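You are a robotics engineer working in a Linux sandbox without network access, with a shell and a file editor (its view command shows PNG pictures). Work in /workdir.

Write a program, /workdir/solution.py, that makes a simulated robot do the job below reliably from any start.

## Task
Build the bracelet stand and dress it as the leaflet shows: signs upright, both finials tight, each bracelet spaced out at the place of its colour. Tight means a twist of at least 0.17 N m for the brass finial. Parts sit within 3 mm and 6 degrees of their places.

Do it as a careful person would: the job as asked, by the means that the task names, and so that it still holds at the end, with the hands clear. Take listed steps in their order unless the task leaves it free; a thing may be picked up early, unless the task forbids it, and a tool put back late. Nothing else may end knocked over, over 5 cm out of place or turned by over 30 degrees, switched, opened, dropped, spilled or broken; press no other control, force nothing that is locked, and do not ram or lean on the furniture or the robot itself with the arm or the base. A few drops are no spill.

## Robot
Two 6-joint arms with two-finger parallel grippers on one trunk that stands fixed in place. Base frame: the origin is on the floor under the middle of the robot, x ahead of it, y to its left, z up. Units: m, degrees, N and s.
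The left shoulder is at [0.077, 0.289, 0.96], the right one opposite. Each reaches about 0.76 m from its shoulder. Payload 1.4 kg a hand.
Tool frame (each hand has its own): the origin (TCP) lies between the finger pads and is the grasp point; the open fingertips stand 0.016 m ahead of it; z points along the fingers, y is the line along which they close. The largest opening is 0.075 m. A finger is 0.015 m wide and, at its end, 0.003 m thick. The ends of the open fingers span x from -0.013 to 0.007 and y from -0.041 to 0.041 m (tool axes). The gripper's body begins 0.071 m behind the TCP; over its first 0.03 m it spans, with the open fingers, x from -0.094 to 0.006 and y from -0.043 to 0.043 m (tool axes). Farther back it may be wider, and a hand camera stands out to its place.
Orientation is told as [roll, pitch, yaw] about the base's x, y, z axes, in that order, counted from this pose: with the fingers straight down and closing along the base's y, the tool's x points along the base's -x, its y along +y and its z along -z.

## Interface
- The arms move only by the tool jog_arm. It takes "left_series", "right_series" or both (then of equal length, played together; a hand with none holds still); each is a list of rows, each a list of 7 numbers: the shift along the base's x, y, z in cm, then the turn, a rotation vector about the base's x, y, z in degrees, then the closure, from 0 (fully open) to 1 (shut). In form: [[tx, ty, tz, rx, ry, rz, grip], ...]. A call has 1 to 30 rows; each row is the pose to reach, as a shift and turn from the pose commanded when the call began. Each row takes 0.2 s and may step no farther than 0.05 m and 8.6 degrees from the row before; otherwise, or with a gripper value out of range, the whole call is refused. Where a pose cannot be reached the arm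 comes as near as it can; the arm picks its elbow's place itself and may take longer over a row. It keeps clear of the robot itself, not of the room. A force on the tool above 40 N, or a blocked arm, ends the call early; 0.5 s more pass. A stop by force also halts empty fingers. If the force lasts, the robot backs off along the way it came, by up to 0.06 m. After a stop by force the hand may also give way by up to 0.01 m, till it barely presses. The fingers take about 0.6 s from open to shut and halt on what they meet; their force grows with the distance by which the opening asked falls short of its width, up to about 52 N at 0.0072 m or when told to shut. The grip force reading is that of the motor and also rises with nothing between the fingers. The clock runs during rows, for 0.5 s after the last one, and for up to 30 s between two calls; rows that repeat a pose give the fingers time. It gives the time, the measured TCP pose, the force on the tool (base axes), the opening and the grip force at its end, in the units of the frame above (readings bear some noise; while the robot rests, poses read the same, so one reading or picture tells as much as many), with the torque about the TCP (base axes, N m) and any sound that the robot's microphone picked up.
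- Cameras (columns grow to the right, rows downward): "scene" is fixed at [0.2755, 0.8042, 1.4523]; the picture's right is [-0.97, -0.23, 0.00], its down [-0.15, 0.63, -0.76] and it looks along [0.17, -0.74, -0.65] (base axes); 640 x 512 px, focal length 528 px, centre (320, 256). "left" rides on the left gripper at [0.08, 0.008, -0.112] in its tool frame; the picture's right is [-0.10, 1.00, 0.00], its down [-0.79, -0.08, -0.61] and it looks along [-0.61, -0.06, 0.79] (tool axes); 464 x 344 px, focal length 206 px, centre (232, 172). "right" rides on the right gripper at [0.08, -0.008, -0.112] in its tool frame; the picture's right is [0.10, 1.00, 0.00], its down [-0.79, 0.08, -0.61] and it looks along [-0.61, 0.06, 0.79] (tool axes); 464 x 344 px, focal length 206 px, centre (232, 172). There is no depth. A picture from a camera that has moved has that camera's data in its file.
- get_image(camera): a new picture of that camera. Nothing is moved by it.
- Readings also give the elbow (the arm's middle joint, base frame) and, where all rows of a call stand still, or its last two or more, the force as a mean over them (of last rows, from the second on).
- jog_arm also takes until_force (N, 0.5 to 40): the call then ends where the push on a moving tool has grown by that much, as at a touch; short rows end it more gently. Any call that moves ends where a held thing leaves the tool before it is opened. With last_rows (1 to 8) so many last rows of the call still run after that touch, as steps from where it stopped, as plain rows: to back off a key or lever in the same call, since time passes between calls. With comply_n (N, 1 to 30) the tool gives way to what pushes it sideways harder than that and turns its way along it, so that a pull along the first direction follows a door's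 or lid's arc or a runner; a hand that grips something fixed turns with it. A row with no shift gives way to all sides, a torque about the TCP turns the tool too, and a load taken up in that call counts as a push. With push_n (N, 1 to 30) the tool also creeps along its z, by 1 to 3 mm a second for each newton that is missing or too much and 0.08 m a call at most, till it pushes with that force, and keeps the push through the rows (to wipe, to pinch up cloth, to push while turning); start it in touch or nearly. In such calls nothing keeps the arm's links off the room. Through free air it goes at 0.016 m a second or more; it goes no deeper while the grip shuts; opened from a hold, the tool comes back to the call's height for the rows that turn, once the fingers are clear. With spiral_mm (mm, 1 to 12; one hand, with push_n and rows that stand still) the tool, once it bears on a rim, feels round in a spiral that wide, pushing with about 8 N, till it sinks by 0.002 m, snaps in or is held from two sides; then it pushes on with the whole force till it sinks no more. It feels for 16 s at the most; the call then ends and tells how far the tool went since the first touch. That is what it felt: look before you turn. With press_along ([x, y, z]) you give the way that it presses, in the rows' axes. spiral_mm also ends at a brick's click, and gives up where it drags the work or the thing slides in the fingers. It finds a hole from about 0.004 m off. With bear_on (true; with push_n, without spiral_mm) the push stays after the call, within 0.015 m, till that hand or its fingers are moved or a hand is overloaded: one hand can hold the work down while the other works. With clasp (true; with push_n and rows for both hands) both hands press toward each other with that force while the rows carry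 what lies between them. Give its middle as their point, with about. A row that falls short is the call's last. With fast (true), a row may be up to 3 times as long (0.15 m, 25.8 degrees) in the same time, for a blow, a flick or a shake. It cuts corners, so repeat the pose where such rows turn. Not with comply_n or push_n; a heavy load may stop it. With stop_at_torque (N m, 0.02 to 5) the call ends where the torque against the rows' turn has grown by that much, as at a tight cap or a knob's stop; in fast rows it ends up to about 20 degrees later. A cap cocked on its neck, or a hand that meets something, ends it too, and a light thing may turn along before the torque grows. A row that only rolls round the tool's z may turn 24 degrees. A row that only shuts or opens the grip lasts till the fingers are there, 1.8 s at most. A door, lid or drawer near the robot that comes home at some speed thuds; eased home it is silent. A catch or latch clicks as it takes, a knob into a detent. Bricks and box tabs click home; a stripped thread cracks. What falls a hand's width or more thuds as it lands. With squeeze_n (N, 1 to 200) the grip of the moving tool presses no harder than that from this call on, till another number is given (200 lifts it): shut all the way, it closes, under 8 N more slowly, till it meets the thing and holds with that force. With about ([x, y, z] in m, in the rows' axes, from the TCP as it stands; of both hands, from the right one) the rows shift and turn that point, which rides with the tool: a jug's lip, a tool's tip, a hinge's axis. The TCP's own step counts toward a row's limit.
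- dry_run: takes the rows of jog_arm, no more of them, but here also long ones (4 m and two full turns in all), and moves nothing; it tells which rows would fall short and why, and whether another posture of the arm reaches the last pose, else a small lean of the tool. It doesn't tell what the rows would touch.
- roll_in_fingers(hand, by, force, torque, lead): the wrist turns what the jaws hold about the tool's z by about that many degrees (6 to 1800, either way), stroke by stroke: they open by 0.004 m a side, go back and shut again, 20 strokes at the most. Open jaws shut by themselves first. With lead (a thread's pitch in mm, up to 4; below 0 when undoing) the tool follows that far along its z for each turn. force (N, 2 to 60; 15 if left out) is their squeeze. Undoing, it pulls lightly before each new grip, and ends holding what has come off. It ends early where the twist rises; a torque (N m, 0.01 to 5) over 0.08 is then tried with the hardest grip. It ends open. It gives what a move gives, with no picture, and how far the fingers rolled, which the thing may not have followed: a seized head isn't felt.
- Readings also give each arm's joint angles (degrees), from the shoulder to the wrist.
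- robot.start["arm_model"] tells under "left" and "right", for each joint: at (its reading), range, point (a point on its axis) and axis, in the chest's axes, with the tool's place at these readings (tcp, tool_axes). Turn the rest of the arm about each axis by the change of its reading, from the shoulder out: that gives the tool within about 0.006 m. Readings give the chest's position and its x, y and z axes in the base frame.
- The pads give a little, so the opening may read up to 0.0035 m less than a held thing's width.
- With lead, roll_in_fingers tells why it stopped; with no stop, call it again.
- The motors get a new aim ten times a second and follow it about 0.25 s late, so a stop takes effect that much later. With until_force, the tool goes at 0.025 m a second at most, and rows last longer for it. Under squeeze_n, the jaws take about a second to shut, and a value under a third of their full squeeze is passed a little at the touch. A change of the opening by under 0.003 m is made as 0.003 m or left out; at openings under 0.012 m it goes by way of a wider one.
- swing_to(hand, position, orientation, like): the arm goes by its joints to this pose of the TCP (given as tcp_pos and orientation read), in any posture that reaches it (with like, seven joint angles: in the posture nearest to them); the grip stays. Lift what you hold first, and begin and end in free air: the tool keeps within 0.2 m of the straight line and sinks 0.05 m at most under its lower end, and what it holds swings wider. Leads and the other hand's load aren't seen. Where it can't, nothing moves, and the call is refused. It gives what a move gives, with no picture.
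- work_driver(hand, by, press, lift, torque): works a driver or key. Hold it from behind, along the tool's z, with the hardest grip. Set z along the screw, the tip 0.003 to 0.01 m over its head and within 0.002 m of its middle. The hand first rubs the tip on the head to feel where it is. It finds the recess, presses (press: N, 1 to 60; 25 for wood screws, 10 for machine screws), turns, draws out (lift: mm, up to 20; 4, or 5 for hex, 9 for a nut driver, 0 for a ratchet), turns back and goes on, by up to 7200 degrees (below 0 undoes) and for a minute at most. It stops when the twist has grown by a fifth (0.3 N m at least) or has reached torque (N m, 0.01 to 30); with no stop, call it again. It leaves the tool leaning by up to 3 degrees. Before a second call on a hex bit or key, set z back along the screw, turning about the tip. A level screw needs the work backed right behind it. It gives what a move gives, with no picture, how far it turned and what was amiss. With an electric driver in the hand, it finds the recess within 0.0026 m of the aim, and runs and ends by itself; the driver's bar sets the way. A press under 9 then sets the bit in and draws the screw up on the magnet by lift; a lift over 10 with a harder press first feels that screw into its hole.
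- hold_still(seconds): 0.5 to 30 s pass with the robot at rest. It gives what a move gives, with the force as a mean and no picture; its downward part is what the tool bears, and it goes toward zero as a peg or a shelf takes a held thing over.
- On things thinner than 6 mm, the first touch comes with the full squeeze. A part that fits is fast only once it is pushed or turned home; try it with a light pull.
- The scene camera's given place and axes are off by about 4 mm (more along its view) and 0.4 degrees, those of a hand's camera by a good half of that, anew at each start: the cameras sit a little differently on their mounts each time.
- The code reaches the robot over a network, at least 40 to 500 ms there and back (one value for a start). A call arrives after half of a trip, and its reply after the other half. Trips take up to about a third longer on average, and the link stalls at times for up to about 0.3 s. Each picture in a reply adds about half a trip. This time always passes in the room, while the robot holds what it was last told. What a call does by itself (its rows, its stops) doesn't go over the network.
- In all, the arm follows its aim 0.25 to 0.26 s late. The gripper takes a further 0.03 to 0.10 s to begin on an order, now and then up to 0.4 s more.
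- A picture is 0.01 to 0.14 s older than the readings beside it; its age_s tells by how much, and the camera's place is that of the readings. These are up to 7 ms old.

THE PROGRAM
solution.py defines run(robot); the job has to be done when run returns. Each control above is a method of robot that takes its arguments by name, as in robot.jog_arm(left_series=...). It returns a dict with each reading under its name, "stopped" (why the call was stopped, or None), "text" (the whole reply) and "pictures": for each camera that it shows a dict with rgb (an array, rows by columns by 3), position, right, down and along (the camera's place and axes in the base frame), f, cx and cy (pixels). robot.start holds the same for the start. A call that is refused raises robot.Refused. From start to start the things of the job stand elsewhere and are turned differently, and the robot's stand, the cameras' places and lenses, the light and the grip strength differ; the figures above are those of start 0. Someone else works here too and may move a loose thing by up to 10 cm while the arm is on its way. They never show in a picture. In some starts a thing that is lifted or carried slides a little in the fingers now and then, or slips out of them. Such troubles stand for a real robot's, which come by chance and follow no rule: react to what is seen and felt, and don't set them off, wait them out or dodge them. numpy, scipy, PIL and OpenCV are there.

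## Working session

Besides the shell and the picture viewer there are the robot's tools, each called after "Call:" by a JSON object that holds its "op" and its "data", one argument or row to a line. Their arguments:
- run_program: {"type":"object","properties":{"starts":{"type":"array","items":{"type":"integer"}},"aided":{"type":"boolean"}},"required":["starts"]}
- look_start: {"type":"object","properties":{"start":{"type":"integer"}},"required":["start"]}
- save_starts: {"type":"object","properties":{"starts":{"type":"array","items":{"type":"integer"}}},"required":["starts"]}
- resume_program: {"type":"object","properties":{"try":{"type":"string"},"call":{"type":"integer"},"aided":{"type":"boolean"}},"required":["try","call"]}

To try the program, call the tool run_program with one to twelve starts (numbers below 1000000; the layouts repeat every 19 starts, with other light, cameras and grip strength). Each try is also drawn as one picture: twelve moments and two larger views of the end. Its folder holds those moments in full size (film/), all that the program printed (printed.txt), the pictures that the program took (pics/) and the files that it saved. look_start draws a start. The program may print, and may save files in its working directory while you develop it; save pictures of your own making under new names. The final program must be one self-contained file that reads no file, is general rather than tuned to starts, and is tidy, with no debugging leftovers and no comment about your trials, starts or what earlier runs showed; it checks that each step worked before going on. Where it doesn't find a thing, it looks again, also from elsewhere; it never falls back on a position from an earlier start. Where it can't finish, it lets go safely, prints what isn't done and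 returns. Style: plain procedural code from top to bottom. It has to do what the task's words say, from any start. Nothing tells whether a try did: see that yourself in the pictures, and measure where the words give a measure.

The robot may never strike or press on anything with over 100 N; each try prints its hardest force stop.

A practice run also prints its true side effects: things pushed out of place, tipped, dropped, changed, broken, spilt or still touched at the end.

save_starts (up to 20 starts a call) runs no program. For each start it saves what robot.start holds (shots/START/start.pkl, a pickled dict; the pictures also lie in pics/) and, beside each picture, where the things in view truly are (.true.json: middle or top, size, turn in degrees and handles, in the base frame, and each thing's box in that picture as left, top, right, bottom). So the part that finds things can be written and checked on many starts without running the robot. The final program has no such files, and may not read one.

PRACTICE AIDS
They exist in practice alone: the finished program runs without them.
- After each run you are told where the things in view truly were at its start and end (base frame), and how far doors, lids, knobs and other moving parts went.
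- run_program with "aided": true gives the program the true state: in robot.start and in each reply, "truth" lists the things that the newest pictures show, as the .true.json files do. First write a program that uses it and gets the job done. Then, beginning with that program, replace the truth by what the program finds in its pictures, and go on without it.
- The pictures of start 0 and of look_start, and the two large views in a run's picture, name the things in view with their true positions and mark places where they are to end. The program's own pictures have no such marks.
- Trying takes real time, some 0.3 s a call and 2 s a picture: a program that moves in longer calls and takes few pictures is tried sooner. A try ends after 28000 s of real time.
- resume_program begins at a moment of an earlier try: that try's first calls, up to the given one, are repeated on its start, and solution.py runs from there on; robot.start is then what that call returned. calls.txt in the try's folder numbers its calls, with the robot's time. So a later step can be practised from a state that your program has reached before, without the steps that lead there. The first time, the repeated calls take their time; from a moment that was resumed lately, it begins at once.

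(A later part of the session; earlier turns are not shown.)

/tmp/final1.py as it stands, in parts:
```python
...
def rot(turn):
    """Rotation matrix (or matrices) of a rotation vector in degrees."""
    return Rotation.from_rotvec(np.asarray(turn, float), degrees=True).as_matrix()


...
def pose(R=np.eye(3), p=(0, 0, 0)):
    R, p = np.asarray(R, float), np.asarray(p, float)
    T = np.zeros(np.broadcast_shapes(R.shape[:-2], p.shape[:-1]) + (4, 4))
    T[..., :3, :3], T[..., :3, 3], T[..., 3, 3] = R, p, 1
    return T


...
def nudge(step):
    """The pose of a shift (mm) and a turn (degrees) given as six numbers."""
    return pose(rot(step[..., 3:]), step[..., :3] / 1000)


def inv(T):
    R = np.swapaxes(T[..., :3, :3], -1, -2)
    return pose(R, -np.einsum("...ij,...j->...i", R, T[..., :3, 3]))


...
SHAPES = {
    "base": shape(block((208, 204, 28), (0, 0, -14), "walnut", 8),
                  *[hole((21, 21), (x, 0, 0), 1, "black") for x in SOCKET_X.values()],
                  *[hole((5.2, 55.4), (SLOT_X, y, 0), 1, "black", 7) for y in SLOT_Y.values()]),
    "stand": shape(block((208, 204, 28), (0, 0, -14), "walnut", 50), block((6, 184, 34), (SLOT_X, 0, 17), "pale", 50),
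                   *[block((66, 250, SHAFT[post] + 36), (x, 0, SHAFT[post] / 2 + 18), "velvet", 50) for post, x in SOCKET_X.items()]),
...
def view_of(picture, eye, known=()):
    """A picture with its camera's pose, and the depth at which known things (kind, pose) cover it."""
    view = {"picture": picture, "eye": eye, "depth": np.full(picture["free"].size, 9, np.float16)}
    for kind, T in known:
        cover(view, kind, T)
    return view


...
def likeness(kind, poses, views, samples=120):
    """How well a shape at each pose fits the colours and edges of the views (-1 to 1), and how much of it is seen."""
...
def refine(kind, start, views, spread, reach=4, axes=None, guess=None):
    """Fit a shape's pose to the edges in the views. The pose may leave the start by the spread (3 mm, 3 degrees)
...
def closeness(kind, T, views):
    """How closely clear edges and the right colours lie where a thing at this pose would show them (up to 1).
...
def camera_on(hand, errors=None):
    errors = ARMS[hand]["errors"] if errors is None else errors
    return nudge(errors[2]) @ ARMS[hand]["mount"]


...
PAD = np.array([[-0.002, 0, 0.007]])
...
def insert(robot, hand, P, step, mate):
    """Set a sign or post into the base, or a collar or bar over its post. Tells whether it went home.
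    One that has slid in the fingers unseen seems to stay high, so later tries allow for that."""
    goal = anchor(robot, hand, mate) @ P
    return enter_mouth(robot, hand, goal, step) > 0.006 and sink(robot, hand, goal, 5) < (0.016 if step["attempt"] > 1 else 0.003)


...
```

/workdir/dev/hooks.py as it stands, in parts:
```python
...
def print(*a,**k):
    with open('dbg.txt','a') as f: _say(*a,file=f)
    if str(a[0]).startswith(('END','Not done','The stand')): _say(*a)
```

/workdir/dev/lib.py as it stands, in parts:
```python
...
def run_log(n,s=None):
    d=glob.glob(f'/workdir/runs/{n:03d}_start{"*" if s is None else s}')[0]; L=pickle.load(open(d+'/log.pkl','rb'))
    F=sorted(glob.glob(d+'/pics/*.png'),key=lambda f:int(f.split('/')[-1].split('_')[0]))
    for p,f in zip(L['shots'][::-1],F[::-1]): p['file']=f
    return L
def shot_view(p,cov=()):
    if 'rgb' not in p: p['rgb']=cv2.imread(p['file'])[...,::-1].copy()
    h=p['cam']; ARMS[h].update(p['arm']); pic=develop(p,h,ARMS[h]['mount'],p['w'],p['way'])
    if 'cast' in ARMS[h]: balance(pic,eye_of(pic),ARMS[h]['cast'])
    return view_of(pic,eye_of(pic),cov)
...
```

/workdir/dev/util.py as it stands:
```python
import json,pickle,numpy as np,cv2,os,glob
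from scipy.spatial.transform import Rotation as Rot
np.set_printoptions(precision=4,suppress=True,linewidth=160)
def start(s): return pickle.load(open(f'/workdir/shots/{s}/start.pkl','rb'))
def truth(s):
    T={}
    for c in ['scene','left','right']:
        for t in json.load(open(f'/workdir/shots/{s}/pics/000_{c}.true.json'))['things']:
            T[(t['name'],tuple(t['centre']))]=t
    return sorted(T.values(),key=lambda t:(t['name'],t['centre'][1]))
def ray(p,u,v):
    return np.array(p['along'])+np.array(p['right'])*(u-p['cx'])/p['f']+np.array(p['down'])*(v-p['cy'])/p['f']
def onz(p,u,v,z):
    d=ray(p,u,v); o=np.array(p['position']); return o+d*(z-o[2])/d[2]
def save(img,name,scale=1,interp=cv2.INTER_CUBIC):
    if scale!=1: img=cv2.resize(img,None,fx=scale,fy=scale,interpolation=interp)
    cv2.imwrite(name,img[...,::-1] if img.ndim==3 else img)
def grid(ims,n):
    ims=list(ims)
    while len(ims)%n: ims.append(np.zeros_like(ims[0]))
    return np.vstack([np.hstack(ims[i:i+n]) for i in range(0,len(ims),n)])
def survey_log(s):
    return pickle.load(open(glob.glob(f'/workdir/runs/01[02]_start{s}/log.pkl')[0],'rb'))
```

```bash
cd /workdir/dev; sed -n 330,420p ../runs/066_start122/dbg.txt | cut -c1-160 | grep -v "^  hold\|^  base\|ways"; grep -n "FOUND\|LOST\|^finial\|^@.*step" ../runs/066_start122/dbg.txt | sed -n 20,90p | cut -c1-150
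```

```text
  pull [-1.9 -2.0 5.7 -0.5 0.9 -0.1] 0.6065 0.2383
@ 31 hover finial call 574 shot 155 cpu 116
  mate [0.9 1.4 0.9 -0.1 -0.1 -0.6] 0.6922
  catch [1.000 1.000] [-0.5 2.5 -0.2]
     .. [0.6 3.8 -9.0] [-11.2 11.7 0.5]
     .. [-15.2 -11.2 -9.4] [-10.9 12.6 -0.1]
     .. [-17.1 -13.9 -9.0] [-11.4 1.8 -0.6]
  mate [2.0 0.4 1.2 0.2 -0.1 -0.2] 0.1037
  pull [-2.6 -1.3 5.6 -0.9 1.2 0.1] 0.6362 0.2659
@ 32 hover finial call 587 shot 158 cpu 117
  mate [1.0 1.0 0.9 -0.1 -0.0 -0.1] 0.695
  catch [-1.000 -1.000] [-3.8 -1.8 -2.4]
     .. [-4.8 -1.0 -9.2] [11.0 -9.9 -0.1]
     .. [6.7 7.4 -8.7] [10.9 -10.2 -0.2]
     .. [6.3 10.3 -7.2] [11.1 1.0 -0.2]
     .. [3.1 9.0 -9.3] [0.902 0.506 0.999]
  sunk [-2.8 3.0 1.0 0.4 0.6 0.6]
  mate [0.4 -0.2 -0.1 -0.1 -0.0 -0.0] 0.157
  pull [-3.1 -1.4 5.7 -0.7 1.1 0.0] 0.3962 0.1987
@ 33 step finial call 601 shot 161 cpu 117
@ 34 hover finial call 602 shot 161 cpu 117
  mate [-0.3 0.8 0.3 -0.1 -0.1 0.3] 0.1037
  catch [1.000 -1.000] [-6.8 -1.2 1.7]
     .. [-2.3 -2.3 0.7] [11.6 11.2 -0.4]
     .. [-14.9 13.3 -8.8] [12.4 13.3 -0.3]
  mate [3.0 2.0 1.2 -0.0 -0.0 0.1] 0.2934
  pull [-1.2 -1.7 7.4 -0.6 0.8 -0.1] 0.2295 0.2289
@ 35 hover finial call 614 shot 164 cpu 118
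  mate [0.6 2.7 0.5 -0.1 -0.2 -1.5] 0.647
  catch [1.000 1.000] [-2.0 -0.3 -0.6]
     .. [0.0 -1.9 -3.8] [-11.4 11.5 -0.4]
     .. [-14.1 -12.3 -9.4] [-11.4 12.8 -1.1]
  mate [-1.3 3.4 1.0 -0.4 -0.4 -1.6] 0.4819
  pull [-2.3 -2.9 5.1 -0.8 0.8 -0.1] 0.6405 0.1621
@ 36 hover finial call 626 shot 167 cpu 119
  mate [1.0 2.4 0.8 0.1 -0.3 -1.2] 0.6061
  catch [-1.000 -1.000] [-3.7 -1.0 -1.6]
     .. [-4.4 0.1 -9.1] [11.7 -10.0 -0.4]
     .. [2.1 4.7 -9.0] [11.3 -10.0 -1.0]
     .. [0.3 6.8 -6.8] [11.9 1.0 -0.7]
     .. [-3.6 4.9 -8.4] [1.1 1.2 -0.3]
  sunk [-0.2 -2.1 1.5 0.0 0.3 -0.4]
  mate [3.2 0.3 0.7 -0.0 -0.1 0.1] 0.274
  pull [-2.8 -2.7 5.9 -0.7 1.0 -0.1] 0.444 0.1495
@ 37 step finial call 640 shot 170 cpu 119
@ 38 hover finial call 641 shot 170 cpu 119
  mate [0.7 2.4 1.0 -0.1 -0.0 -0.4] 0.667
  catch [1.000 -1.000] [-1.8 -1.8 -0.5]
     .. [-4.0 -0.6 -8.8] [11.0 12.4 0.0]
     .. [-15.6 11.7 -9.8] [11.3 12.8 -0.2]
     .. [-17.3 16.1 -9.2] [12.0 2.1 0.4]
  mate [-0.8 0.5 0.3 0.1 -0.1 -0.0] 0.2163
  pull [-1.4 -1.0 6.5 -0.6 1.1 0.0] 0.3877 0.2937
@ 39 hover finial call 654 shot 173 cpu 120
  mate [1.8 1.9 1.0 -0.1 -0.1 -1.2] 0.7009
  catch [1.000 1.000] [-1.3 3.1 -1.8]
     .. [0.9 2.5 -3.4] [-11.1 10.9 0.1]
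     .. [-7.8 -10.9 -3.4] [-10.9 10.8 0.1]
534:@ 50 step finial call 772 shot 200 cpu 126
586:@ 55 step finial call 823 shot 212 cpu 129
602:@ 57 step finial call 838 shot 215 cpu 130
654:@ 62 step finial call 889 shot 227 cpu 132
670:@ 64 step finial call 904 shot 230 cpu 133
722:@ 69 step finial call 955 shot 242 cpu 136
763:@ 73 step finial call 995 shot 251 cpu 138
815:@ 78 step finial call 1046 shot 263 cpu 141
830:finial: it isn't between the fingers
831:@ 80 step finial call 1069 shot 265 cpu 141
835:  FOUND finial 2 leaning [0.323 0.057 0.783] axes x [0.291 0.694 -0.659] z [-0.326 -0.576 -0.750]
836:finial: the finial 1 is out of reach
837:@ 81 step finial call 1085 shot 271 cpu 191
840:  FOUND finial 1 leaning [0.506 0.006 0.757] axes x [0.853 0.415 -0.317] z [0.066 0.516 0.854]
841:finial: the finial 1 is out of reach
842:@ 82 step finial call 1098 shot 275 cpu 228
844:finial: the finial 1 is out of reach
```

```bash
cd /workdir/dev; cat src/p8_plan.py; cat dry.py; cat skip.py full.py
```

```text
# ---------------------------------------------------------------- choosing grasps

PAD = np.array([[-0.002, 0, 0.007]])
UP = np.array([0.0, 0.0, 1.0])
TILTS = range(-30, 51, 10)


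def pinches(frame, x, low, tilts, width, cost=0.0):
    """Grasps from above in a frame of the thing, with the pads at x and the fingertips down to that height (mm)."""
    grasps = []
    for tilt in tilts:
        tool = downward(0, tilt)
        place = [x / 1000 - put(tool, PAD)[0, 0], 0, low / 1000 - put(tool, FINGER_POINTS[:24, :3])[:, 2].min()]
        grasps.append((frame @ moved(tool, place), width / 1000, cost + 0.3 * (tilt / 50) ** 2))
    return grasps


def from_lying(x, low, width):
    """Grasps of a lying thing, at that place along it, with which it can also be held upright."""
    return pinches(spin(y=-90), x, low, (-35, -30), width, 0.3) + pinches(spin(y=90), -x, low, (45, 50), width, 0.3)


def along_lying(x, low, width):
    """Grasps of a lying thing by which it can be shifted or tipped."""
    return [grasp for end in (-1, 1) for grasp in pinches(spin(y=-90 * end), x * end, low, (-20, 0, 20, 35), width)]


# For each kind: the grasps (tool pose on the thing, width, cost) by which it is fitted, those by which it is only shifted,
# the turns that leave it alike, and the squeeze (N).
HANDLING = {
    **{sign: (pinches(spin(), 0, 4, TILTS, 54) + pinches(spin(), 0, 11, TILTS, 54, 0.3) + from_lying(15, -1.3, 54),
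              along_lying(0, -1.3, 54)
              + [grasp for yaw in (90, -90) for grasp in pinches(spin(y=90) @ spin(z=yaw), 0, -1.3, (0, 25, 45), 54)],
              turns(2, 180), 200) for sign in SLOT_Y},
    **{post: (pinches(spin(), 0, shaft - 18, TILTS, 20) + from_lying(shaft - 14, -8, 20),
              along_lying(0.6 * shaft, -8, 20), turns(2, 90), 200) for post, shaft in SHAFT.items()},
    "collar": (pinches(spin(), 0, -3.3, TILTS, 40) + pinches(spin(), -12, -3.3, (45, 50), 40),
               pinches(spin(y=-90), 0, 0, TILTS, 40) + pinches(spin(y=90), 0, 0, TILTS, 40), turns(2, 90), 200),
    "bar": (pinches(spin(), 0, -6, TILTS, 46),
            [grasp for roll in range(-40, 121, 20) for x in (-70, -34, 34, 70)
             for grasp in pinches(spin(x=roll), x, -10, (0, 25, 45), 44, abs(x) / 30)], turns(2, 180), 200),
    "finial": (pinches(spin(), 0, -9, TILTS, 24) + from_lying(2, -9, 24),
               along_lying(1, -9, 24) + pinches(spin(y=180), 0, -5, (-35, -20, 0, 20, 35, 50), 24), turns(2, 15), 200),
    "bracelet": (pinches(spin(), 0, -8, TILTS, 65) + pinches(spin(y=90), 0, -8.3, (-40, -35, -30, 0, 20, 35, 45, 50), 65),
                 [grasp for yaw in (90, -90) for grasp in pinches(shift(z=0.0305) @ spin(z=yaw), 0, -7, (-20, 0, 20), 19.5, 1)]
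                 + [grasp for y in (-0.031, 0.031) for grasp in pinches(shift(y=y) @ spin(y=90), 0, -4, (-30, -15, 0, 20, 40), 6, 1)],
                 np.vstack([turns(0, 15), spin(z=180) @ turns(0, 15)]), 20),
}
# The ways in which a kind is put down on the table, if not just upright, and how unsteady each is.
PARKED = {"bracelet": {"lying": 0, "upright": 1}, "finial": {"upright": 0, "lying": 1},
          **dict.fromkeys(SHAFT, {"lying": 0, "standing": 0.5}), **dict.fromkeys(SLOT_Y, {"lying": 0})}
HOLDERS = ["rack", "holder", "tray 1", "tray 2"]
LIFT = 0.04 * UP


def grasps_of(name, fitting=False):
    """The grasps of a thing by (hand, number); all, or only those by which it is fitted. Those that were tried cost more."""
    grasps = sum(HANDLING[THINGS[name]["kind"]][:2 - fitting], [])
    return {(hand, g): (hold, width, price + THINGS[name]["tried"].count((hand, g)) / 2)
            for hand in SIDE for g, (hold, width, price) in enumerate(grasps)}


def line(poses, step, count):
    """For each pose, poses along a straight way that begins there."""
    return moved(poses[..., None, :, :], np.linspace(0, 1, count)[:, None] * np.asarray(step)[..., None, :])


def stations(name, P, grasps, out=LIFT, spare=0.02, close=HOLDERS, give=0.0):
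    """Those of the grasps by which a thing can be held at a pose and moved free by the shift out, and with which the hand
    can come or go with the fingers open by the spare width. To press, the arm is aimed lower by its give.
    Fingers that move along a bracelet's axis may drag it, which costs more.
    Gives for each its cost, the thing's pose, the empty hand's shift and the grasp."""
    thing, alike, best = THINGS[name], HANDLING[THINGS[name]["kind"]][2], {}
    close, count = [name, "table", *close], int(np.linalg.norm(out) / 0.02) + 2
    THINGS[name] = {**thing, "pose": P, "state": "loose"}
    for (hand, g), (hold, width, price) in grasps.items():
        poses, opening = P @ alike, min(width + spare, FULL_OPEN)
        T = poses @ hold
        poses = poses[np.isfinite(strain(joints_for(hand, T))) & (T[:, 2, 2] < -0.2) & on_table(put(T, PAD)[:, 0], 0.012)]
        if len(poses):
            poses = poses[arm_room(hand, joints_for(hand, poses @ hold), opening, (), close) > 0.003]
        if len(poses) and give:
            poses = poses[arm_room(hand, joints_for(hand, moved(poses @ hold, -give * UP)), width, ["table", *THINGS]) > 0.003]
        if not len(poses):
            continue
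        T = poses @ hold
        up = unit(UP - T[:, 2:3, 1] * T[:, :3, 1])
        backs = 0.07 * np.stack([-T[:, :3, 2], unit(up - T[:, :3, 2]), up], 1)
        carried, empty = joints_for(hand, line(T, out, count)), joints_for(hand, line(T[:, None], backs, 5))
        drag = 20 * np.abs(backs[..., :2] @ P[:2, 0]) * (thing["kind"] == "bracelet")
        costs = strain(carried).max(-1)[:, None] + 0.3 * strain(empty).max(-1) + drag + price
        k, b = np.unravel_index(np.argsort(costs, None)[:min(12, np.isfinite(costs).sum())], costs.shape)
        room = np.minimum(arm_room(hand, carried[k], width, [name], close).min(-1), arm_room(hand, empty[k, b], opening, (), close).min(-1))
        totals = costs[k, b] + np.maximum(0.02 - room, 0) * 60
        if (room > 0.003).any():
            pick = np.argmin(np.where(room > 0.003, totals, np.inf))
            best[hand, g] = (totals[pick], poses[k[pick]], backs[k[pick], b[pick]], (hold, width, price))
    THINGS[name] = thing
    return best


def supports(name):
    """The holders, and whatever a thing lies on or against."""
    others = [other for other in THINGS if other != name]
    touches = lambda other: thing_room(THINGS[name]["kind"], THINGS[name]["pose"], ["table", *set(THINGS) - {other}]) < 0.003
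    return HOLDERS + list(filter(touches, others))


def picks_of(name, grasps):
    """The stations at which a thing can be picked up where it is."""
    return stations(name, THINGS[name]["pose"], grasps, close=supports(name))


def stations_later(name, P, grasps, rows):
    """The stations at a pose once the whole stand is built where these plan rows end."""
    base = THINGS["base"]
    THINGS["base"] = {**base, "kind": "stand", "pose": on_plan(rows[-1])}
    found = stations(name, P, grasps)
    THINGS["base"] = base
    return found


def cheapest(first, second):
    """The (hand, grasp) that serves best at two stations, and its cost."""
    costs = [(key, first[key][0] + second[key][0]) for key in first if key in second]
    return min(costs, key=lambda entry: entry[1], default=(None, np.inf))


def usable(found):
    return {key: station[3] for key, station in found.items()}


def free_spots(name, keep_clear):
    """Poses on the table with much room round a thing, within easy reach and off the plan rows that the base will pass.
    Gives the way it lies and the pose, roughly the best first."""
    kind, spots = THINGS[name]["kind"], []
    x, y = np.meshgrid(np.arange(TABLE[0, 0] + 0.03, 0.62, 0.025), np.arange(-0.6, 0.61, 0.025))
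    places = np.c_[x.ravel(), y.ravel(), np.full(x.size, TABLE_Z)]
    reach = np.hypot(places[:, 0] - shoulder("left")[0], np.abs(places[:, 1]) - shoulder("left")[1])
    for rest, unsteady in PARKED.get(kind, {"upright": 0}).items():
        resting, period = RESTS[kind][rest]
        resting = moved(resting, middle_of(kind, resting) * [-1, -1, 0] - 0.0025 * ((kind, rest) == ("bracelet", "upright")) * UP)
        for yaw in np.arange(0, max(period, 90), 15):
            poses = moved(spin(z=yaw) @ resting, places)
            points = put(poses, SHAPES[kind]["edges"][:40, :3])
            off_way = sweep_room(keep_clear, points.reshape(-1, 3)).reshape(len(poses), -1).min(1)
            room = np.minimum(room_round(points, 0.0, [name, "table"]), off_way)
            costs = 100 * (0.04 - room) + 10 * np.abs(reach - 0.37) + 2 * np.linalg.norm(places - THINGS[name]["pose"][:3, 3], axis=1)
            free = (room > 0.012) & on_table(points, 0.02 + 0.04 * unsteady).all(1) & (reach > 0.22)
            spots += zip((costs + unsteady + 0.5 * np.log(RANDOM.random(len(costs))))[free], [rest] * free.sum(), poses[free])
    return [spot[1:] for spot in sorted(spots, key=lambda spot: spot[0])]


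def askew(kind, P, limit):
    """Poses from which a thing drops into about this one: just above the table, and tipped by up to that many degrees."""
    axes = [axis for axis in P[:3, :3].T if abs(axis[2]) < 0.5]
    poses = [turned(P, part * limit * axis, middle_of(kind, P)) for part in (0.5, -0.5, 1, -1) for axis in axes]
    poses = [moved(T, (TABLE_Z + RANDOM.uniform(0.004, 0.014) - put(T, SHAPES[kind]["edges"][:, :3])[:, 2].min()) * UP) for T in poses]
    return [T for T in poses if middle_of(kind, T)[2] < middle_of(kind, P)[2] + 0.04]


def plan_parking(name, picks, wanted, keep_clear):
    """A spot where a thing can be put with one of the grasps that pick it up, and be taken with one of the wanted ones.
    If need be it is let go askew, or only brought to lie in another way. Gives the (hand, grasp), the station
    at that spot and the way it then lies, which is None if it has to drop into it."""
    thing, spots = THINGS[name], free_spots(name, keep_clear)
    for limit, final, count in ((0, True, 200), (34, True, 100), (34, False, 60), (90, False, 60)):
        plans = []
        for k, (rest, P) in enumerate([spot for spot in spots if final or thing["state"] == "held" or spot[0] != thing["rest"]][:count]):
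            takes = stations_later(name, P, usable(wanted), keep_clear) if final else {}
            for T in [] if final and not takes else askew(thing["kind"], P, limit) if limit else [P]:
                if puts := stations(name, T, usable(picks)):
                    key, cost = cheapest(picks, puts)
                    cost += k / 40 + gap(T, P)[1] / 20 + (cheapest(takes, wanted)[1] if final else 0)
                    plans.append((cost, key, puts[key], None if limit else rest))
                    break
            if len(plans) == 5:
                break
        if plans:
            return min(plans, key=lambda plan: plan[0])[1:]
    raise RuntimeError("no spot to put the " + name)


# ---------------------------------------------------------------- the stand as the leaflet shows it

SOCKET_DEPTH, SLOT_DEPTH = 22, 22
# A bracelet hangs this much below the middle of its bar.
SAG = 0.0073 * UP
POSTS = list(SOCKET_X)
# Bracelets in the leaflet's order: the post whose bar they hang on, and how far to the left of it (mm).
BRACELETS = {"yellow": ("short post", -45), "teal": ("short post", 45), "purple": ("short post", -90), "orange": ("short post", 90),
             "white": ("tall post", -45), "red": ("tall post", 45), "blue": ("tall post", -90), "green": ("tall post", 90)}


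def leaflet_steps():
    """The leaflet's steps, one for each part: the kind or name that is fitted, the kind that takes it, its pose on the base,
    how deep it goes in or on, and the shift (in the base's axes) that takes it well off."""
    top = {post: SHAFT[post] - SOCKET_DEPTH for post in POSTS}
    rows = [(sign, "base", [SLOT_X, SLOT_Y[sign], 27 - SLOT_DEPTH], 0, SLOT_DEPTH, 12 * UP)
            for sign in ("black sign", "red sign", "cream sign")]
    rows += [(post, "base", [SOCKET_X[post], 0, -SOCKET_DEPTH], 0, SOCKET_DEPTH, 12 * UP) for post in POSTS[::-1]]
    rows += [("collar", post, [SOCKET_X[post], 0, 4.5], 0, top[post], (TENON + STUD + 10) * UP) for post in POSTS[::-1]]
    rows += [("bar", post, [SOCKET_X[post], 0, top[post] + HUB / 2], 90, TENON, (STUD + 10) * UP) for post in POSTS]
    rows += [("finial", "bar", [SOCKET_X[post], 0, top[post] + HUB + 11], 0, TENON + STUD - HUB, 10 * UP) for post in POSTS]
    rows += [(colour + " bracelet", "bar", [SOCKET_X[post], y, top[post] + HUB / 2 - 1000 * SAG[2]], 90, 0,
              (np.sign(y) * 150 - y) * AXES[1]) for colour, (post, y) in BRACELETS.items()]
    posts = lambda mate, x: None if mate == "base" else POSTS[list(SOCKET_X.values()).index(x)]
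    return [{"part": part, "family": part.split()[-1], "mate": mate, "post": posts(mate, place[0]),
             "place": moved(spin(z=yaw), np.array(place) / 1000), "depth": depth / 1000, "out": (depth * UP + clear) / 1000,
             "by": None, "passed": 0, "tries": 0, "attempt": 0, "turns": 0.0, "resisted": 0}
            for part, mate, place, yaw, depth, clear in rows]
"""kinematic dry run: dry.py layouts [drop chance] [seed]"""
exec(open('/workdir/dev/lib.py').read())
import traceback
np.set_printoptions(precision=2,suppress=True,linewidth=200)
class R:
    class Refused(Exception): pass
OUT=[]; CH=float(sys.argv[2]) if len(sys.argv)>2 else 0; SEED=int(sys.argv[3]) if len(sys.argv)>3 else 0
def dbg(*a):
    if a[0]=='park': OUT.append('park(%s %s)'%(a[1],a[4]))
    if a[0]=='slide': OUT.append('slide(%.0f,%.0f %s)'%(a[2][0]*1000,a[2][1]*1000,a[3]))
def follow(robot,hand,postures,extra=0): ARMS[hand]['q']=postures[-1]
def relax(*a): pass
def swing(*a): pass
def grip(robot,hand,opening,squeeze=200):
    a=ARMS[hand]; a['grip']=float(np.clip(1-opening/FULL_OPEN,0,1)); a['width']=min(opening,FULL_OPEN)
def snap(*a): return None
def see_hold(*a): pass
def take(robot,name,key,station,out=LIFT):
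    hand,(_,P,back,(G,width,_))=key[0],station; arm=ARMS[hand]; THINGS[name]['tried'].append(key)
    make_way(robot,hand); grip(robot,hand,width+.02); travel(robot,hand,joints_for(hand,moved(P@G,back))); glide(robot,hand,P@G)
    arm.update(held=name,hold=inv(G),grasp=station[3],grip=1.,width=width); THINGS[name]['state']='held'; glide(robot,hand,moved(P@G,out)); return True
def try_fit(robot,hand,P,step):
    name=ARMS[hand]['held']; travel(robot,hand,joints_for(hand,moved(P,THINGS['base']['pose'][:3,:3]@step['out'])@inv(ARMS[hand]['hold'])))
    if name not in DROPPED and rng.random()<CH:
        DROPPED.add(name); a,b=THINGS[name]['pose'][:3,3],P[:3,3]; ARMS[hand]['width']=0; AT[name]=a+(b-a)*rng.uniform(.1,1); raise RuntimeError('drop')
    if step['family']!='bracelet' and not best_ways(hand,entry_for(step),P@shift(z=step['depth']),step['post']): OUT.append('NOWAY '+step['part']); return False
    carry(robot,hand,P); return True
def tighten(robot,step,mate):
    P=THINGS['base']['pose']@step['place']; hand,yaws=max([(h,stroke_of(h,P,step['by'],mate)) for h in SIDE],key=lambda s:len(s[1]))
    if len(yaws)<8: raise RuntimeError('no room to turn it')
    step['resisted']=2; OUT.append('turn%d'%(5*len(yaws))); make_way(robot,hand); grip(robot,hand,.04); travel(robot,hand,joints_for(hand,about_stud(P,.045,yaws[:1])[0]@TURNING_GRASP[0]))
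def is_in_place(robot,step): OUT.append('+'+step['part'].split()[0][:4]); return True
def stroke_base(robot,rows):
    (hand,g),count=best_stroke(rows); G,width,_=BASE_GRASPS[g]; THINGS['base']['tried'].append((hand,g)); make_way(robot,hand); grip(robot,hand,width+.016)
    travel(robot,hand,joints_for(hand,moved(THINGS['base']['pose']@G,LIFT))); relocate('base',on_plan(rows[count-1]),'loose'); ARMS[hand]['q']=joints_for(hand,moved(THINGS['base']['pose']@G,LIFT))
def push(robot,name,hand,tools,step):
    OUT.append('push(%s %s)'%(name,np.round(step[:2]*1000))); make_way(robot,hand); grip(robot,hand,0); travel(robot,hand,joints_for(hand,tools[0])); ARMS[hand]['q']=joints_for(hand,tools[-1]); relocate(name,moved(THINGS[name]['pose'],step),'loose'); return False
def close_views(*a): return []
def find_again(robot,name):
    t=THINGS[name]; k=t['kind']
    if name in AT:
        c=AT.pop(name)
        for j in range(999):
            rest=rng.choice([r for r in RESTS[k] if not(r in('standing','on edge') or r=='upright' and k in list(SHAFT)+list(SLOT_Y)+['bracelet'])]); p=c+rng.normal(size=3)*(.03+j*.001); p[2]=floor_at(p[None])[0]
            T=spin(z=rng.uniform(0,360))@RESTS[k][rest][0]; T=moved(T,p-middle_of(k,T)*[1,1,0])
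            if thing_room(k,T,['table',name])>-.0002 and on_table(p,.02): break
        OUT.append('[%s at %d,%d,%d %s]'%(name,*p*1000,rest))
    else:
        T=t['pose']; rest,T0=min([(r,v[0]@a) for r,v in RESTS[k].items() for a in HANDLING[k][2]],key=lambda e:-(e[1][2,:3]@T[2,:3]))
        up=put(pose(T[:3,:3]),[T0[2,:3]])[0]; ax=np.cross(up,UP); T=turned(T,unit(ax)*np.degrees(np.arcsin(np.linalg.norm(ax))),middle_of(k,T)); T=moved(T,(TABLE_Z+T0[2,3]-T[2,3])*UP); OUT.append('->'+rest)
    t['rest']=rest; relocate(name,T,'loose')
_print=print
def print(s): OUT.append('!'+str(s)+'!')
for s in eval(sys.argv[1]):
    world(s); rng=np.random.default_rng(100*SEED+s); DROPPED,AT=set(),{}; OUT[:]=[]; t0=time.process_time(); todo=leaflet_steps()
    for h in SIDE: ARMS[h].update(way=0.,held=None)
    try: assemble(R,todo); stand_clear(R,todo)
    except Exception: OUT.append(traceback.format_exc(limit=-3))
    o=[x for i,x in enumerate(OUT) if not(i and x==OUT[i-1] and x[0]=='!')]
    _print(s,'FAIL' if todo else 'ok','%.0fs'%(time.process_time()-t0),' '.join(o).replace(' bracelet','').replace("'",''),flush=True)
_run=run
def run(robot):
    global get_bearings
    robot=spy(robot)
    def get_bearings(robot):
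        s=skip_look(robot)
        if CHANCE: inject(CHANCE,s+SEED)
    try: _run(robot)
    except Exception: print(traceback.format_exc(limit=-4)); print('END crash')
    print('END calls',len(LOG['calls']),'cpu',round(_time.process_time())); dump()
CHANCE,SEED=0,0
_run=run
def run(robot):
    robot=spy(robot)
    try: _run(robot)
    except Exception: print(traceback.format_exc(limit=-4)); print("END crash")
    print('END calls',len(LOG['calls']),'cpu',round(_time.process_time())); dump()
```

```bash
cd /workdir/dev; for d in ../runs/06[3-6]_start*; do [ $(basename $d) = 066_start122 ] && continue; awk -v n=$(basename $d) '/^@.*hover finial/{f=1; printf "\n%s ", n} /^@.*step/{f=0} /tighten/{if(f)printf " T"; f=0} f&&/^  hold/&&!h{printf "h%s ", $(NF-1)} f&&/^     \.\./{printf "%s %s %s ", $2,$3,$4} f&&/^  sunk/{printf "sunk %s %s %s ", $2,$3,$4} f&&/^  pull/{printf "pull %s", $4}' $d/dbg.txt; done | cut -c1-220
```

```text
063_start100 h0.4238 [-2.4 -0.2 -2.5] [4.1 4.0 -1.9] [6.5 6.9 -7.3] [0.5 4.0 -9.6] sunk [-0.4 0.7 -0.4 h0.462 pull 8.5
063_start100 h0.5435 [-2.2 0.3 -2.8] [4.0 3.8 -2.6] [6.8 6.5 -3.9] [2.5 2.7 -5.1] sunk [-0.2 3.3 4.5  T
063_start100 h0.5451 [0.7 -0.6 -2.5] [8.2 7.9 -2.0] [11.0 10.1 -3.7] [4.5 4.4 -5.1] sunk [-0.7 3.2 4.5  T
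063_start101 h0.5221 [-1.4 -1.8 -2.6] [5.7 5.8 -7.1] [3.9 8.1 -7.3] [0.3 5.0 -10.5] sunk [-0.6 0.1 -1.4 h0.4402 pull 7.7
063_start101 h0.4519 [-0.6 -1.9 -2.3] [6.2 6.9 -3.3] [5.6 8.1 -3.3] [2.0 3.7 -4.8] sunk [-0.7 2.1 4.8  T
063_start101 h0.5095 [-2.0 -2.6 -2.2] [11.3 9.8 -3.7] [10.1 11.4 -3.8] [6.2 5.5 -4.7] sunk [0.5 5.2 5.2  T
063_start102 h0.4635 [0.5 0.2 -2.5] [4.6 4.6 -2.5] [7.8 8.3 -4.3] [3.5 3.9 -5.1] sunk [-0.3 4.2 4.6  T
063_start102 h0.459 [-0.9 -1.3 -2.4] [8.4 8.0 -2.6] [10.5 11.5 -3.1] [5.3 5.2 -5.1] sunk [-0.1 3.7 4.8  T
063_start103 h0.5025 [0.5 2.2 -7.0] [-3.3 -6.2 -7.0] [-4.6 -6.6 -6.7] [-0.5 -4.2 -10.1] sunk [0.4 0.8 -0.6 h0.4796 pull 7.3
063_start103 h0.6184 [3.6 -2.3 -1.7] [9.5 7.9 -1.1] [11.3 10.8 -3.2] [5.4 4.6 -4.0] sunk [1.5 3.0 5.7  T
063_start103 h0.3728 [2.9 -1.9 -2.6] [-4.1 5.6 -4.8] [-6.6 6.7 -4.2] [-2.0 1.1 -5.2] sunk [0.5 1.0 4.5  T
063_start104 h0.4163 [-1.4 -0.5 -2.3] [5.1 3.7 -1.7] [7.2 8.1 -3.7] [3.3 3.5 -4.5] sunk [-0.2 3.7 5.2  T
063_start104 h0.6001 [3.5 -1.3 -1.7] [11.6 8.8 -3.2] [11.7 9.8 -3.1] [6.2 4.7 -4.0] sunk [-0.3 4.2 5.8  T
063_start105 h0.3779 [1.7 -0.7 -1.4] [-5.5 -6.3 -2.2] [-4.7 -7.9 -2.6] [-2.0 -3.0 -3.7] sunk [0.8 0.4 6.2  T
063_start105 h0.5042 [0.9 -14.9 -3.7] [7.4 -10.3 -3.6] [13.5 -6.1 -3.6] [8.5 3.5 -3.6] sunk [2.7 5.2 6.1  T
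063_start106 h0.4842 [-1.2 -0.6 -2.6] [4.2 4.3 -2.2] [4.7 7.1 -8.5] [-0.7 3.9 -10.9] sunk [-0.4 0.5 -1.4 h0.4415 pull 7.8
063_start106 h0.401 [2.1 -2.1 -3.3] [-4.4 4.8 -2.8] [-6.4 7.9 -4.5] [-3.3 3.1 -5.7] sunk [-1.5 0.7 4.0  T
063_start106 h0.5418 [-2.1 -0.7 -2.0] [10.4 9.7 -3.6] [8.9 10.5 -3.9] [5.3 3.4 -5.1] sunk [0.4 2.5 4.6  T
064_start107 h0.4551 [0.3 -0.3 -1.9] [3.6 8.6 -6.7] [4.5 8.9 -7.0] [-0.4 4.5 -10.2] sunk [-1.0 0.8 -1.0 h0.5171 pull 7.6
064_start107 h0.4763 [-0.1 -3.6 -2.4] [4.5 4.4 -1.9] [5.3 7.6 -4.0] [2.7 3.5 -5.0] sunk [-1.0 3.1 4.7  T
064_start107 h0.4971 [1.6 -1.6 -1.5] [8.3 11.9 -3.2] [9.7 11.8 -3.4] [3.4 6.6 -4.3] sunk [-1.3 2.5 5.5  T
064_start108 h0.4218 [0.2 -2.2 -0.6] [6.6 4.7 -4.8] [5.7 6.2 -5.1] [0.9 3.4 -8.1] sunk [-0.5 0.8 1.2 h0.3523 pull 7.5
064_start108 h0.4457 [3.5 -0.3 -3.7] [-4.2 5.7 -2.8] [-5.0 8.0 -2.6] [-2.6 1.6 -3.9] sunk [0.6 0.7 5.9  T
064_start108 h0.5123 [-1.2 -1.8 -1.4] [9.9 8.8 -2.7] [10.5 8.8 -2.5] [4.9 4.2 -3.9] sunk [0.2 3.1 6.1  T
064_start109 h0.5088 [-1.2 0.5 -1.5] [4.6 -4.8 -1.0] [6.9 -7.3 -3.1] [4.5 -3.0 -3.8] sunk [3.5 2.2 5.6  T
064_start109 h0.4321 [1.9 0.9 -1.6] [9.9 -10.5 -3.2] [10.1 -12.2 -3.0] [5.0 -4.9 -3.8] sunk [4.5 -0.3 5.9  T
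064_start110 h0.4104 [1.7 -1.3 -1.3] [5.0 3.8 -0.6] [6.7 6.4 -6.3] [2.7 3.0 -9.1] sunk [0.9 1.0 0.1 h0.4598 pull 9.2
064_start110 h0.3947 [1.8 -0.1 -1.9] [4.4 -4.1 -1.1] [9.6 -5.8 -2.5] [4.8 -2.6 -3.7] sunk [3.0 3.8 6.0  T
064_start110 h0.5794 [-1.8 -1.6 -1.9] [9.1 8.2 -1.0] [10.8 11.3 -1.9] [5.7 3.0 -4.1] sunk [1.5 3.2 5.6  T
064_start111 h0.3582 [1.6 1.4 -1.3] [4.5 4.7 -1.1] [7.1 6.9 -2.9] [3.1 3.0 -3.9] sunk [-0.2 3.5 5.7  T
064_start111 h0.5909 [1.3 -0.7 -1.9] [9.3 9.6 -3.1] [10.0 10.4 -3.6] [4.5 4.9 -4.3] sunk [-1.9 3.9 5.3  T
064_start112 h0.4025 [-2.3 -0.5 -3.2] [4.9 6.3 -4.7] [5.4 6.5 -4.4] [2.5 2.7 -5.5] sunk [0.1 2.4 4.3  T
064_start112 h0.5555 [-0.0 -0.5 -2.5] [11.1 9.1 -2.4] [10.5 11.2 -4.1] [4.8 5.7 -5.2] sunk [-0.2 4.3 4.3  T
064_start113 h0.4968 [1.1 -0.0 -1.2] [6.0 5.7 -2.3] [5.9 7.1 -2.3] [3.3 3.0 -3.2] sunk [-0.3 2.8 6.5  T
064_start113 h0.544 [3.7 -0.6 -1.5] [10.1 9.7 -3.2] [10.3 10.2 -2.9] [5.4 6.0 -4.0] sunk [0.3 4.0 5.8  T
065_start114 h0.3954 [-0.0 0.5 -2.2] [4.1 5.8 -5.2] [3.5 7.6 -6.1] [0.1 3.7 -9.3] sunk [-2.1 -1.8 -0.3 h0.3315 pull 9.0
065_start114 h0.4352 [1.3 -0.2 -3.0] [-6.6 7.2 -3.9] [-6.6 9.0 -3.7] [-1.9 3.3 -5.0] sunk [-1.3 1.7 5.2  T
065_start114 h0.5881 [-2.6 -1.3 -1.9] [9.3 10.9 -2.6] [10.2 11.6 -3.1] [2.7 5.3 -4.4] sunk [-1.2 3.0 5.6  T
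065_start115 h0.4653 [1.3 -0.5 -2.2] [-7.5 -6.5 -5.7] [-7.5 -7.3 -6.0] [-4.8 -4.0 -9.5] sunk [-0.3 -1.2 -0.3 h0.499 pull 8.5
065_start115 h0.5076 [2.9 -1.0 -0.9] [10.3 6.8 -0.8] [13.2 8.2 -2.9] [6.6 4.0 -3.8] sunk [2.1 2.8 6.1  T
065_start115 h0.5005 [1.8 0.7 -2.6] [-7.3 -6.5 -4.0] [-7.0 -8.3 -3.5] [-3.9 -3.5 -4.7] sunk [-0.1 -2.2 5.0  T
065_start116 h0.5167 [-1.9 -0.6 -2.4] [4.5 5.2 -1.7] [7.3 6.1 -3.9] [2.6 3.2 -5.6] sunk [0.8 3.5 4.2  T
065_start116 h0.5233 [0.3 -1.4 -4.4] [-9.2 9.5 -4.2] [-9.5 10.7 -3.6] [-4.9 6.7 -4.9] sunk [-1.4 2.1 5.2  T
065_start117 h0.3979 [1.6 -0.1 -3.2] [3.7 4.5 -2.5] [6.3 7.3 -5.1] [2.1 2.4 -6.5] sunk [-0.2 2.2 3.4  T
065_start117 h0.4791 [-0.4 -2.0 -3.0] [10.1 9.6 -4.0] [10.1 10.7 -4.1] [4.3 3.8 -5.3] sunk [-0.6 3.9 4.4  T
065_start118 h0.3399 [-0.3 0.7 -1.9] [6.8 5.2 -1.4] [6.5 7.4 -4.1] [3.2 3.6 -4.8] sunk [-0.5 3.3 5.0  T
065_start118 h0.5205 [2.2 -1.1 -2.2] [7.5 8.5 -1.7] [10.2 10.7 -3.4] [4.0 5.6 -4.8] sunk [-0.1 3.5 4.7  T
065_start119 h0.4083 [0.2 0.1 -1.3] [4.0 4.1 -1.6] [5.9 7.1 -6.4] [1.3 4.6 -9.3] sunk [-0.5 0.5 -0.5 h0.3671 pull 9.4
065_start119 h0.5214 [-0.8 0.7 -3.0] [5.3 4.9 -2.5] [6.5 7.4 -4.8] [2.8 3.5 -5.6] sunk [-0.6 3.4 3.9  T
065_start119 h0.4966 [3.7 -2.3 -3.1] [-10.1 11.1 -4.1] [-10.4 13.1 -3.7] [-3.9 5.3 -5.3] sunk [-1.3 2.0 5.0  T
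065_start120 h0.5042 [2.6 1.7 -2.3] [-5.6 -6.0 -6.4] [-5.5 -7.3 -6.2] [-3.3 -2.6 -9.8] sunk [0.1 0.4 -0.6 h0.4315 pull 8.5
065_start120 h0.5327 [3.4 0.6 -2.5] [-6.0 -6.2 -3.8] [-5.8 -7.3 -3.6] [-2.9 -1.4 -5.0] sunk [-0.7 0.9 5.1  T
065_start120 h0.5368 [-2.1 -2.7 -1.9] [9.1 8.5 -1.7] [11.9 11.9 -2.1] [6.0 4.8 -4.1] sunk [2.5 3.8 5.7  T
066_start121 h0.411 [-1.4 0.2 -1.6] [4.8 -6.5 -2.9] [5.3 -8.1 -2.9] [2.7 -3.3 -4.2] sunk [2.2 0.5 5.5  T
066_start121 h0.5919 [-0.3 -14.8 -4.5] [5.9 -10.3 -3.9] [11.9 -6.8 -3.9] [6.1 2.7 -4.7] sunk [1.4 2.7 5.4  T
066_start123 h0.5022 [-0.7 -1.6 -1.5] [6.2 4.4 -2.6] [5.9 5.3 -2.2] [2.4 1.4 -3.1] sunk [1.4 1.8 6.5  T
066_start123 h0.5617 [2.4 13.4 -4.1] [8.2 8.7 -4.6] [14.0 4.1 -4.2] [9.1 -5.1 -4.5] sunk [6.7 2.3 5.7  T
066_start124 h0.3849 [1.3 0.2 -3.4] [-5.3 -5.7 -4.5] [-5.3 -7.6 -4.5] [-2.3 -1.6 -5.5] sunk [-0.1 -0.6 4.0  T
066_start124 h0.4923 [1.5 -0.4 -1.6] [9.4 9.6 -3.3] [9.9 10.5 -3.5] [5.1 5.0 -3.8] sunk [-0.3 3.2 6.0  T
066_start125 h0.4127 [-1.5 -0.4 -1.3] [3.0 5.2 -1.0] [5.2 6.0 -6.5] [-0.0 3.5 -9.4] sunk [-0.3 0.3 -0.0 h0.4872 pull 7.7
066_start125 h0.4885 [3.2 2.7 -1.9] [-5.6 -4.3 -4.2] [-5.6 -5.7 -3.9] [-2.7 -2.2 -4.9] sunk [1.6 1.4 4.7  T
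066_start125 h0.5421 [3.2 -1.3 -2.6] [-8.1 9.0 -2.0] [-9.6 12.2 -1.2] [-2.6 5.1 -5.8] sunk [-0.5 2.6 4.5  T
066_start126 h0.445 [-2.2 -0.9 -3.4] [2.1 4.8 -2.6] [5.6 6.7 -7.3] [0.2 2.7 -11.0] sunk [0.4 0.9 -1.5 h0.3131 pull 7.1
066_start126 h0.4014 [-0.1 -1.2 -2.6] [3.0 4.3 -1.8] [7.0 6.9 -3.4] [4.0 3.3 -4.8] sunk [1.4 4.1 4.7  T
066_start126 h0.4977 [0.0 -0.9 -2.4] [8.3 8.4 -1.6] [10.5 11.6 -3.1] [5.1 4.6 -4.8] sunk [0.2 3.5 5.1  T
066_start127 h0.3772 [2.7 -2.1 -1.9] [-4.5 -4.1 -1.1] [-6.4 -7.3 -5.9] [-3.7 -2.8 -9.4] sunk [1.3 -0.3 -0.3 h0.4334 pull 8.5
066_start127 h0.465 [3.1 -1.0 -5.2] [-4.7 4.9 -4.1] [-5.9 6.4 -3.7] [-3.0 0.9 -4.8] sunk [1.2 1.9 4.3  T
066_start127 h0.5326 [-2.7 0.4 -1.4] [9.2 9.6 -3.6] [10.5 9.9 -3.3] [5.2 3.1 -3.9] sunk [-0.3 4.4 5.8  T
```

```bash
cd /workdir/dev; export OMP_NUM_THREADS=1 OPENBLAS_NUM_THREADS=1; cat > /tmp/a.py <<'E'
import sys; sys.path.insert(0,'/workdir/dev')
from lib import *
print({k:round(v['radius'],4) for k,v in SHAPES.items()})
def test(L,i,show=None):
    p=L['shots'][i]; v=shot_view(p); h=p['cam']; T=v['eye']@inv(camera_on(h)); pic=v['picture']
    views=[view_of(pic,camera_on(h))]; down=-T[2,:3]; hold=p['hold']; kind='finial'
    pad=pose(rot([0,np.degrees(np.arctan2(down[0],down[2])),0]),PAD[0]); o=[]
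    for turn in range(-60,61,10):
        S=np.array([[x,0,z,0,turn,0] for x in range(-6,7,3) for z in range(-4,13,2)])
        k=np.argmax(sum(likeness(kind,pad@nudge(S)@inv(pad)@hold,views,60)))
        F=refine(kind,pad@nudge(S[k])@inv(pad)@hold,views,[1,.3,2.5,.4,1.5,1],4,pad)[0]
        o.append(closeness(kind,F,views))
    print(i,' '.join('%.2f'%x for x in o))
L=run_log(66,122)
for i in (129,130,131,142,143,144,146,149,152,155,158,200): 
    if L['shots'][i]['held']: test(L,i)
for r,s in((66,121),(66,123),(65,114),(65,117),(64,108)):
    L=run_log(r,s); print(s)
    for i,p in enumerate(L['shots']):
        if p.get('held') and 'finial' in p['held']: test(L,i)
E
python /tmp/a.py
```

```text
Traceback (most recent call last):
  File "/tmp/a.py", line 3, in <module>
    print({k:round(v['radius'],4) for k,v in SHAPES.items()})
                   ~^^^^^^^^^^
KeyError: 'radius'
```

```bash
cd /workdir/dev; export OMP_NUM_THREADS=1 OPENBLAS_NUM_THREADS=1; sed -i "s/round(v\['radius'\],4)/round(v.get('radius',0),4)/" /tmp/a.py; python /tmp/a.py
```

```text
{'base': np.float64(0.1477), 'stand': np.float64(0.2435), 'slab': np.float64(0.1477), 'bar': np.float64(0.1269), 'short post': np.float64(0.127), 'tall post': np.float64(0.212), 'collar': np.float64(0.0284), 'finial': np.float64(0.0163), 'cream sign': np.float64(0.0382), 'black sign': np.float64(0.0382), 'red sign': np.float64(0.0382), 'bracelet': np.float64(0.0332), 'hung bracelet': np.float64(0.0332), 'tray': np.float64(0.1111), 'rack': np.float64(0.0638), 'holder': np.float64(0.0533), 'leaflet': np.float64(0.3744), 'trunk': np.float64(1.6564), 'guard': np.float64(0.9705), 'low clutter': np.float64(1.3206), 'high clutter': np.float64(1.3403), 'fingers': 0}
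129 0.34 0.38 0.39 0.46 0.46 0.40 0.38 0.34 0.35 0.28 0.35 0.31 0.41
130 0.32 0.35 0.35 0.30 0.32 0.24 0.30 0.52 0.55 0.20 0.21 0.33 0.30
131 0.27 0.38 0.29 0.37 0.35 0.29 0.38 0.31 0.20 0.28 0.21 0.36 0.42
142 0.36 0.39 0.35 0.39 0.41 0.47 0.58 0.37 0.39 0.47 0.35 0.32 0.29
143 0.25 0.17 0.23 0.21 0.27 0.29 0.24 0.05 0.28 0.18 0.30 0.30 0.23
144 0.10 0.16 0.21 0.26 0.25 0.28 0.26 0.33 0.20 0.28 0.30 0.31 0.23
146 0.13 0.17 0.20 0.30 0.24 0.08 0.26 0.16 0.24 0.21 0.30 0.34 0.12
149 0.14 0.21 0.20 0.26 0.25 0.07 0.27 0.09 0.22 0.21 0.30 0.34 0.13
152 0.14 0.28 0.37 0.20 0.15 0.27 0.14 0.18 0.26 0.23 0.24 0.41 0.17
155 0.18 0.30 0.38 0.19 0.14 0.21 0.08 0.18 0.25 0.24 0.25 0.32 0.17
158 0.17 0.30 0.27 0.23 0.08 0.21 0.16 0.19 0.22 0.23 0.41 0.39 0.20
200 0.17 0.26 0.25 0.36 0.39 0.16 0.29 0.24 0.24 0.09 0.07 0.10 0.23
121
121 0.38 0.42 0.44 0.32 0.49 0.46 0.43 0.25 0.22 0.40 0.27 0.35 0.21
122 0.43 0.39 0.44 0.45 0.43 0.36 0.29 0.41 0.39 0.31 0.29 0.31 0.30
127 0.28 0.40 0.42 0.53 0.52 0.41 0.60 0.34 0.37 0.21 0.34 0.35 0.40
128 0.42 0.50 0.34 0.48 0.52 0.47 0.32 0.36 0.43 0.40 0.44 0.28 0.35
123
190 0.37 0.29 0.25 0.47 0.47 0.59 0.54 0.53 0.51 0.39 0.42 0.30 0.36
191 0.45 0.46 0.39 0.44 0.51 0.31 0.39 0.38 0.44 0.45 0.47 0.31 0.47
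196 0.34 0.36 0.39 0.49 0.52 0.55 0.45 0.38 0.30 0.28 0.27 0.38 0.43
197 0.46 0.47 0.39 0.50 0.47 0.45 0.52 0.49 0.41 0.43 0.40 0.39 0.45
114
118 0.38 0.36 0.26 0.35 0.42 0.37 0.49 0.46 0.49 0.40 0.22 0.44 0.41
119 0.43 0.40 0.23 0.33 0.45 0.41 0.35 0.35 0.31 0.29 0.33 0.30 0.40
120 0.38 0.38 0.38 0.36 0.40 0.36 0.34 0.31 0.35 0.35 0.30 0.37 0.25
121 0.43 0.34 0.32 0.32 0.43 0.27 0.35 0.36 0.36 0.37 0.27 0.35 0.34
122 0.35 0.39 0.32 0.43 0.49 0.35 0.53 0.48 0.48 0.39 0.29 0.42 0.34
125 0.36 0.42 0.37 0.35 0.36 0.37 0.61 0.46 0.57 0.40 0.38 0.39 0.36
126 0.35 0.38 0.34 0.40 0.36 0.51 0.56 0.36 0.45 0.36 0.37 0.30 0.31
131 0.28 0.28 0.43 0.47 0.46 0.38 0.40 0.46 0.32 0.33 0.36 0.41 0.42
132 0.39 0.44 0.40 0.55 0.42 0.45 0.41 0.40 0.40 0.34 0.41 0.35 0.41
117
143 0.36 0.39 0.26 0.46 0.55 0.23 0.44 0.42 0.40 0.36 0.39 0.31 0.38
144 0.37 0.42 0.47 0.36 0.40 0.42 0.37 0.40 0.37 0.45 0.35 0.37 0.42
149 0.41 0.35 0.43 0.44 0.41 0.41 0.50 0.41 0.37 0.31 0.36 0.39 0.39
150 0.39 0.41 0.48 0.43 0.46 0.43 0.49 0.38 0.30 0.41 0.48 0.51 0.54
108
136 0.29 0.32 0.28 0.39 0.43 0.44 0.44 0.54 0.44 0.32 0.22 0.28 0.32
137 0.43 0.37 0.33 0.39 0.43 0.40 0.38 0.45 0.29 0.39 0.28 0.30 0.32
138 0.31 0.36 0.38 0.39 0.39 0.40 0.33 0.32 0.27 0.27 0.33 0.32 0.25
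139 0.41 0.36 0.34 0.39 0.48 0.45 0.39 0.47 0.31 0.40 0.32 0.41 0.41
140 0.34 0.33 0.25 0.38 0.45 0.40 0.40 0.41 0.31 0.30 0.27 0.27 0.32
143 0.32 0.32 0.42 0.38 0.38 0.47 0.50 0.40 0.35 0.37 0.42 0.40 0.40
144 0.43 0.32 0.37 0.32 0.38 0.49 0.33 0.36 0.41 0.32 0.40 0.44 0.43
149 0.31 0.38 0.43 0.49 0.45 0.45 0.52 0.36 0.33 0.27 0.29 0.35 0.41
150 0.37 0.31 0.34 0.47 0.46 0.43 0.43 0.40 0.40 0.28 0.39 0.33 0.37
```

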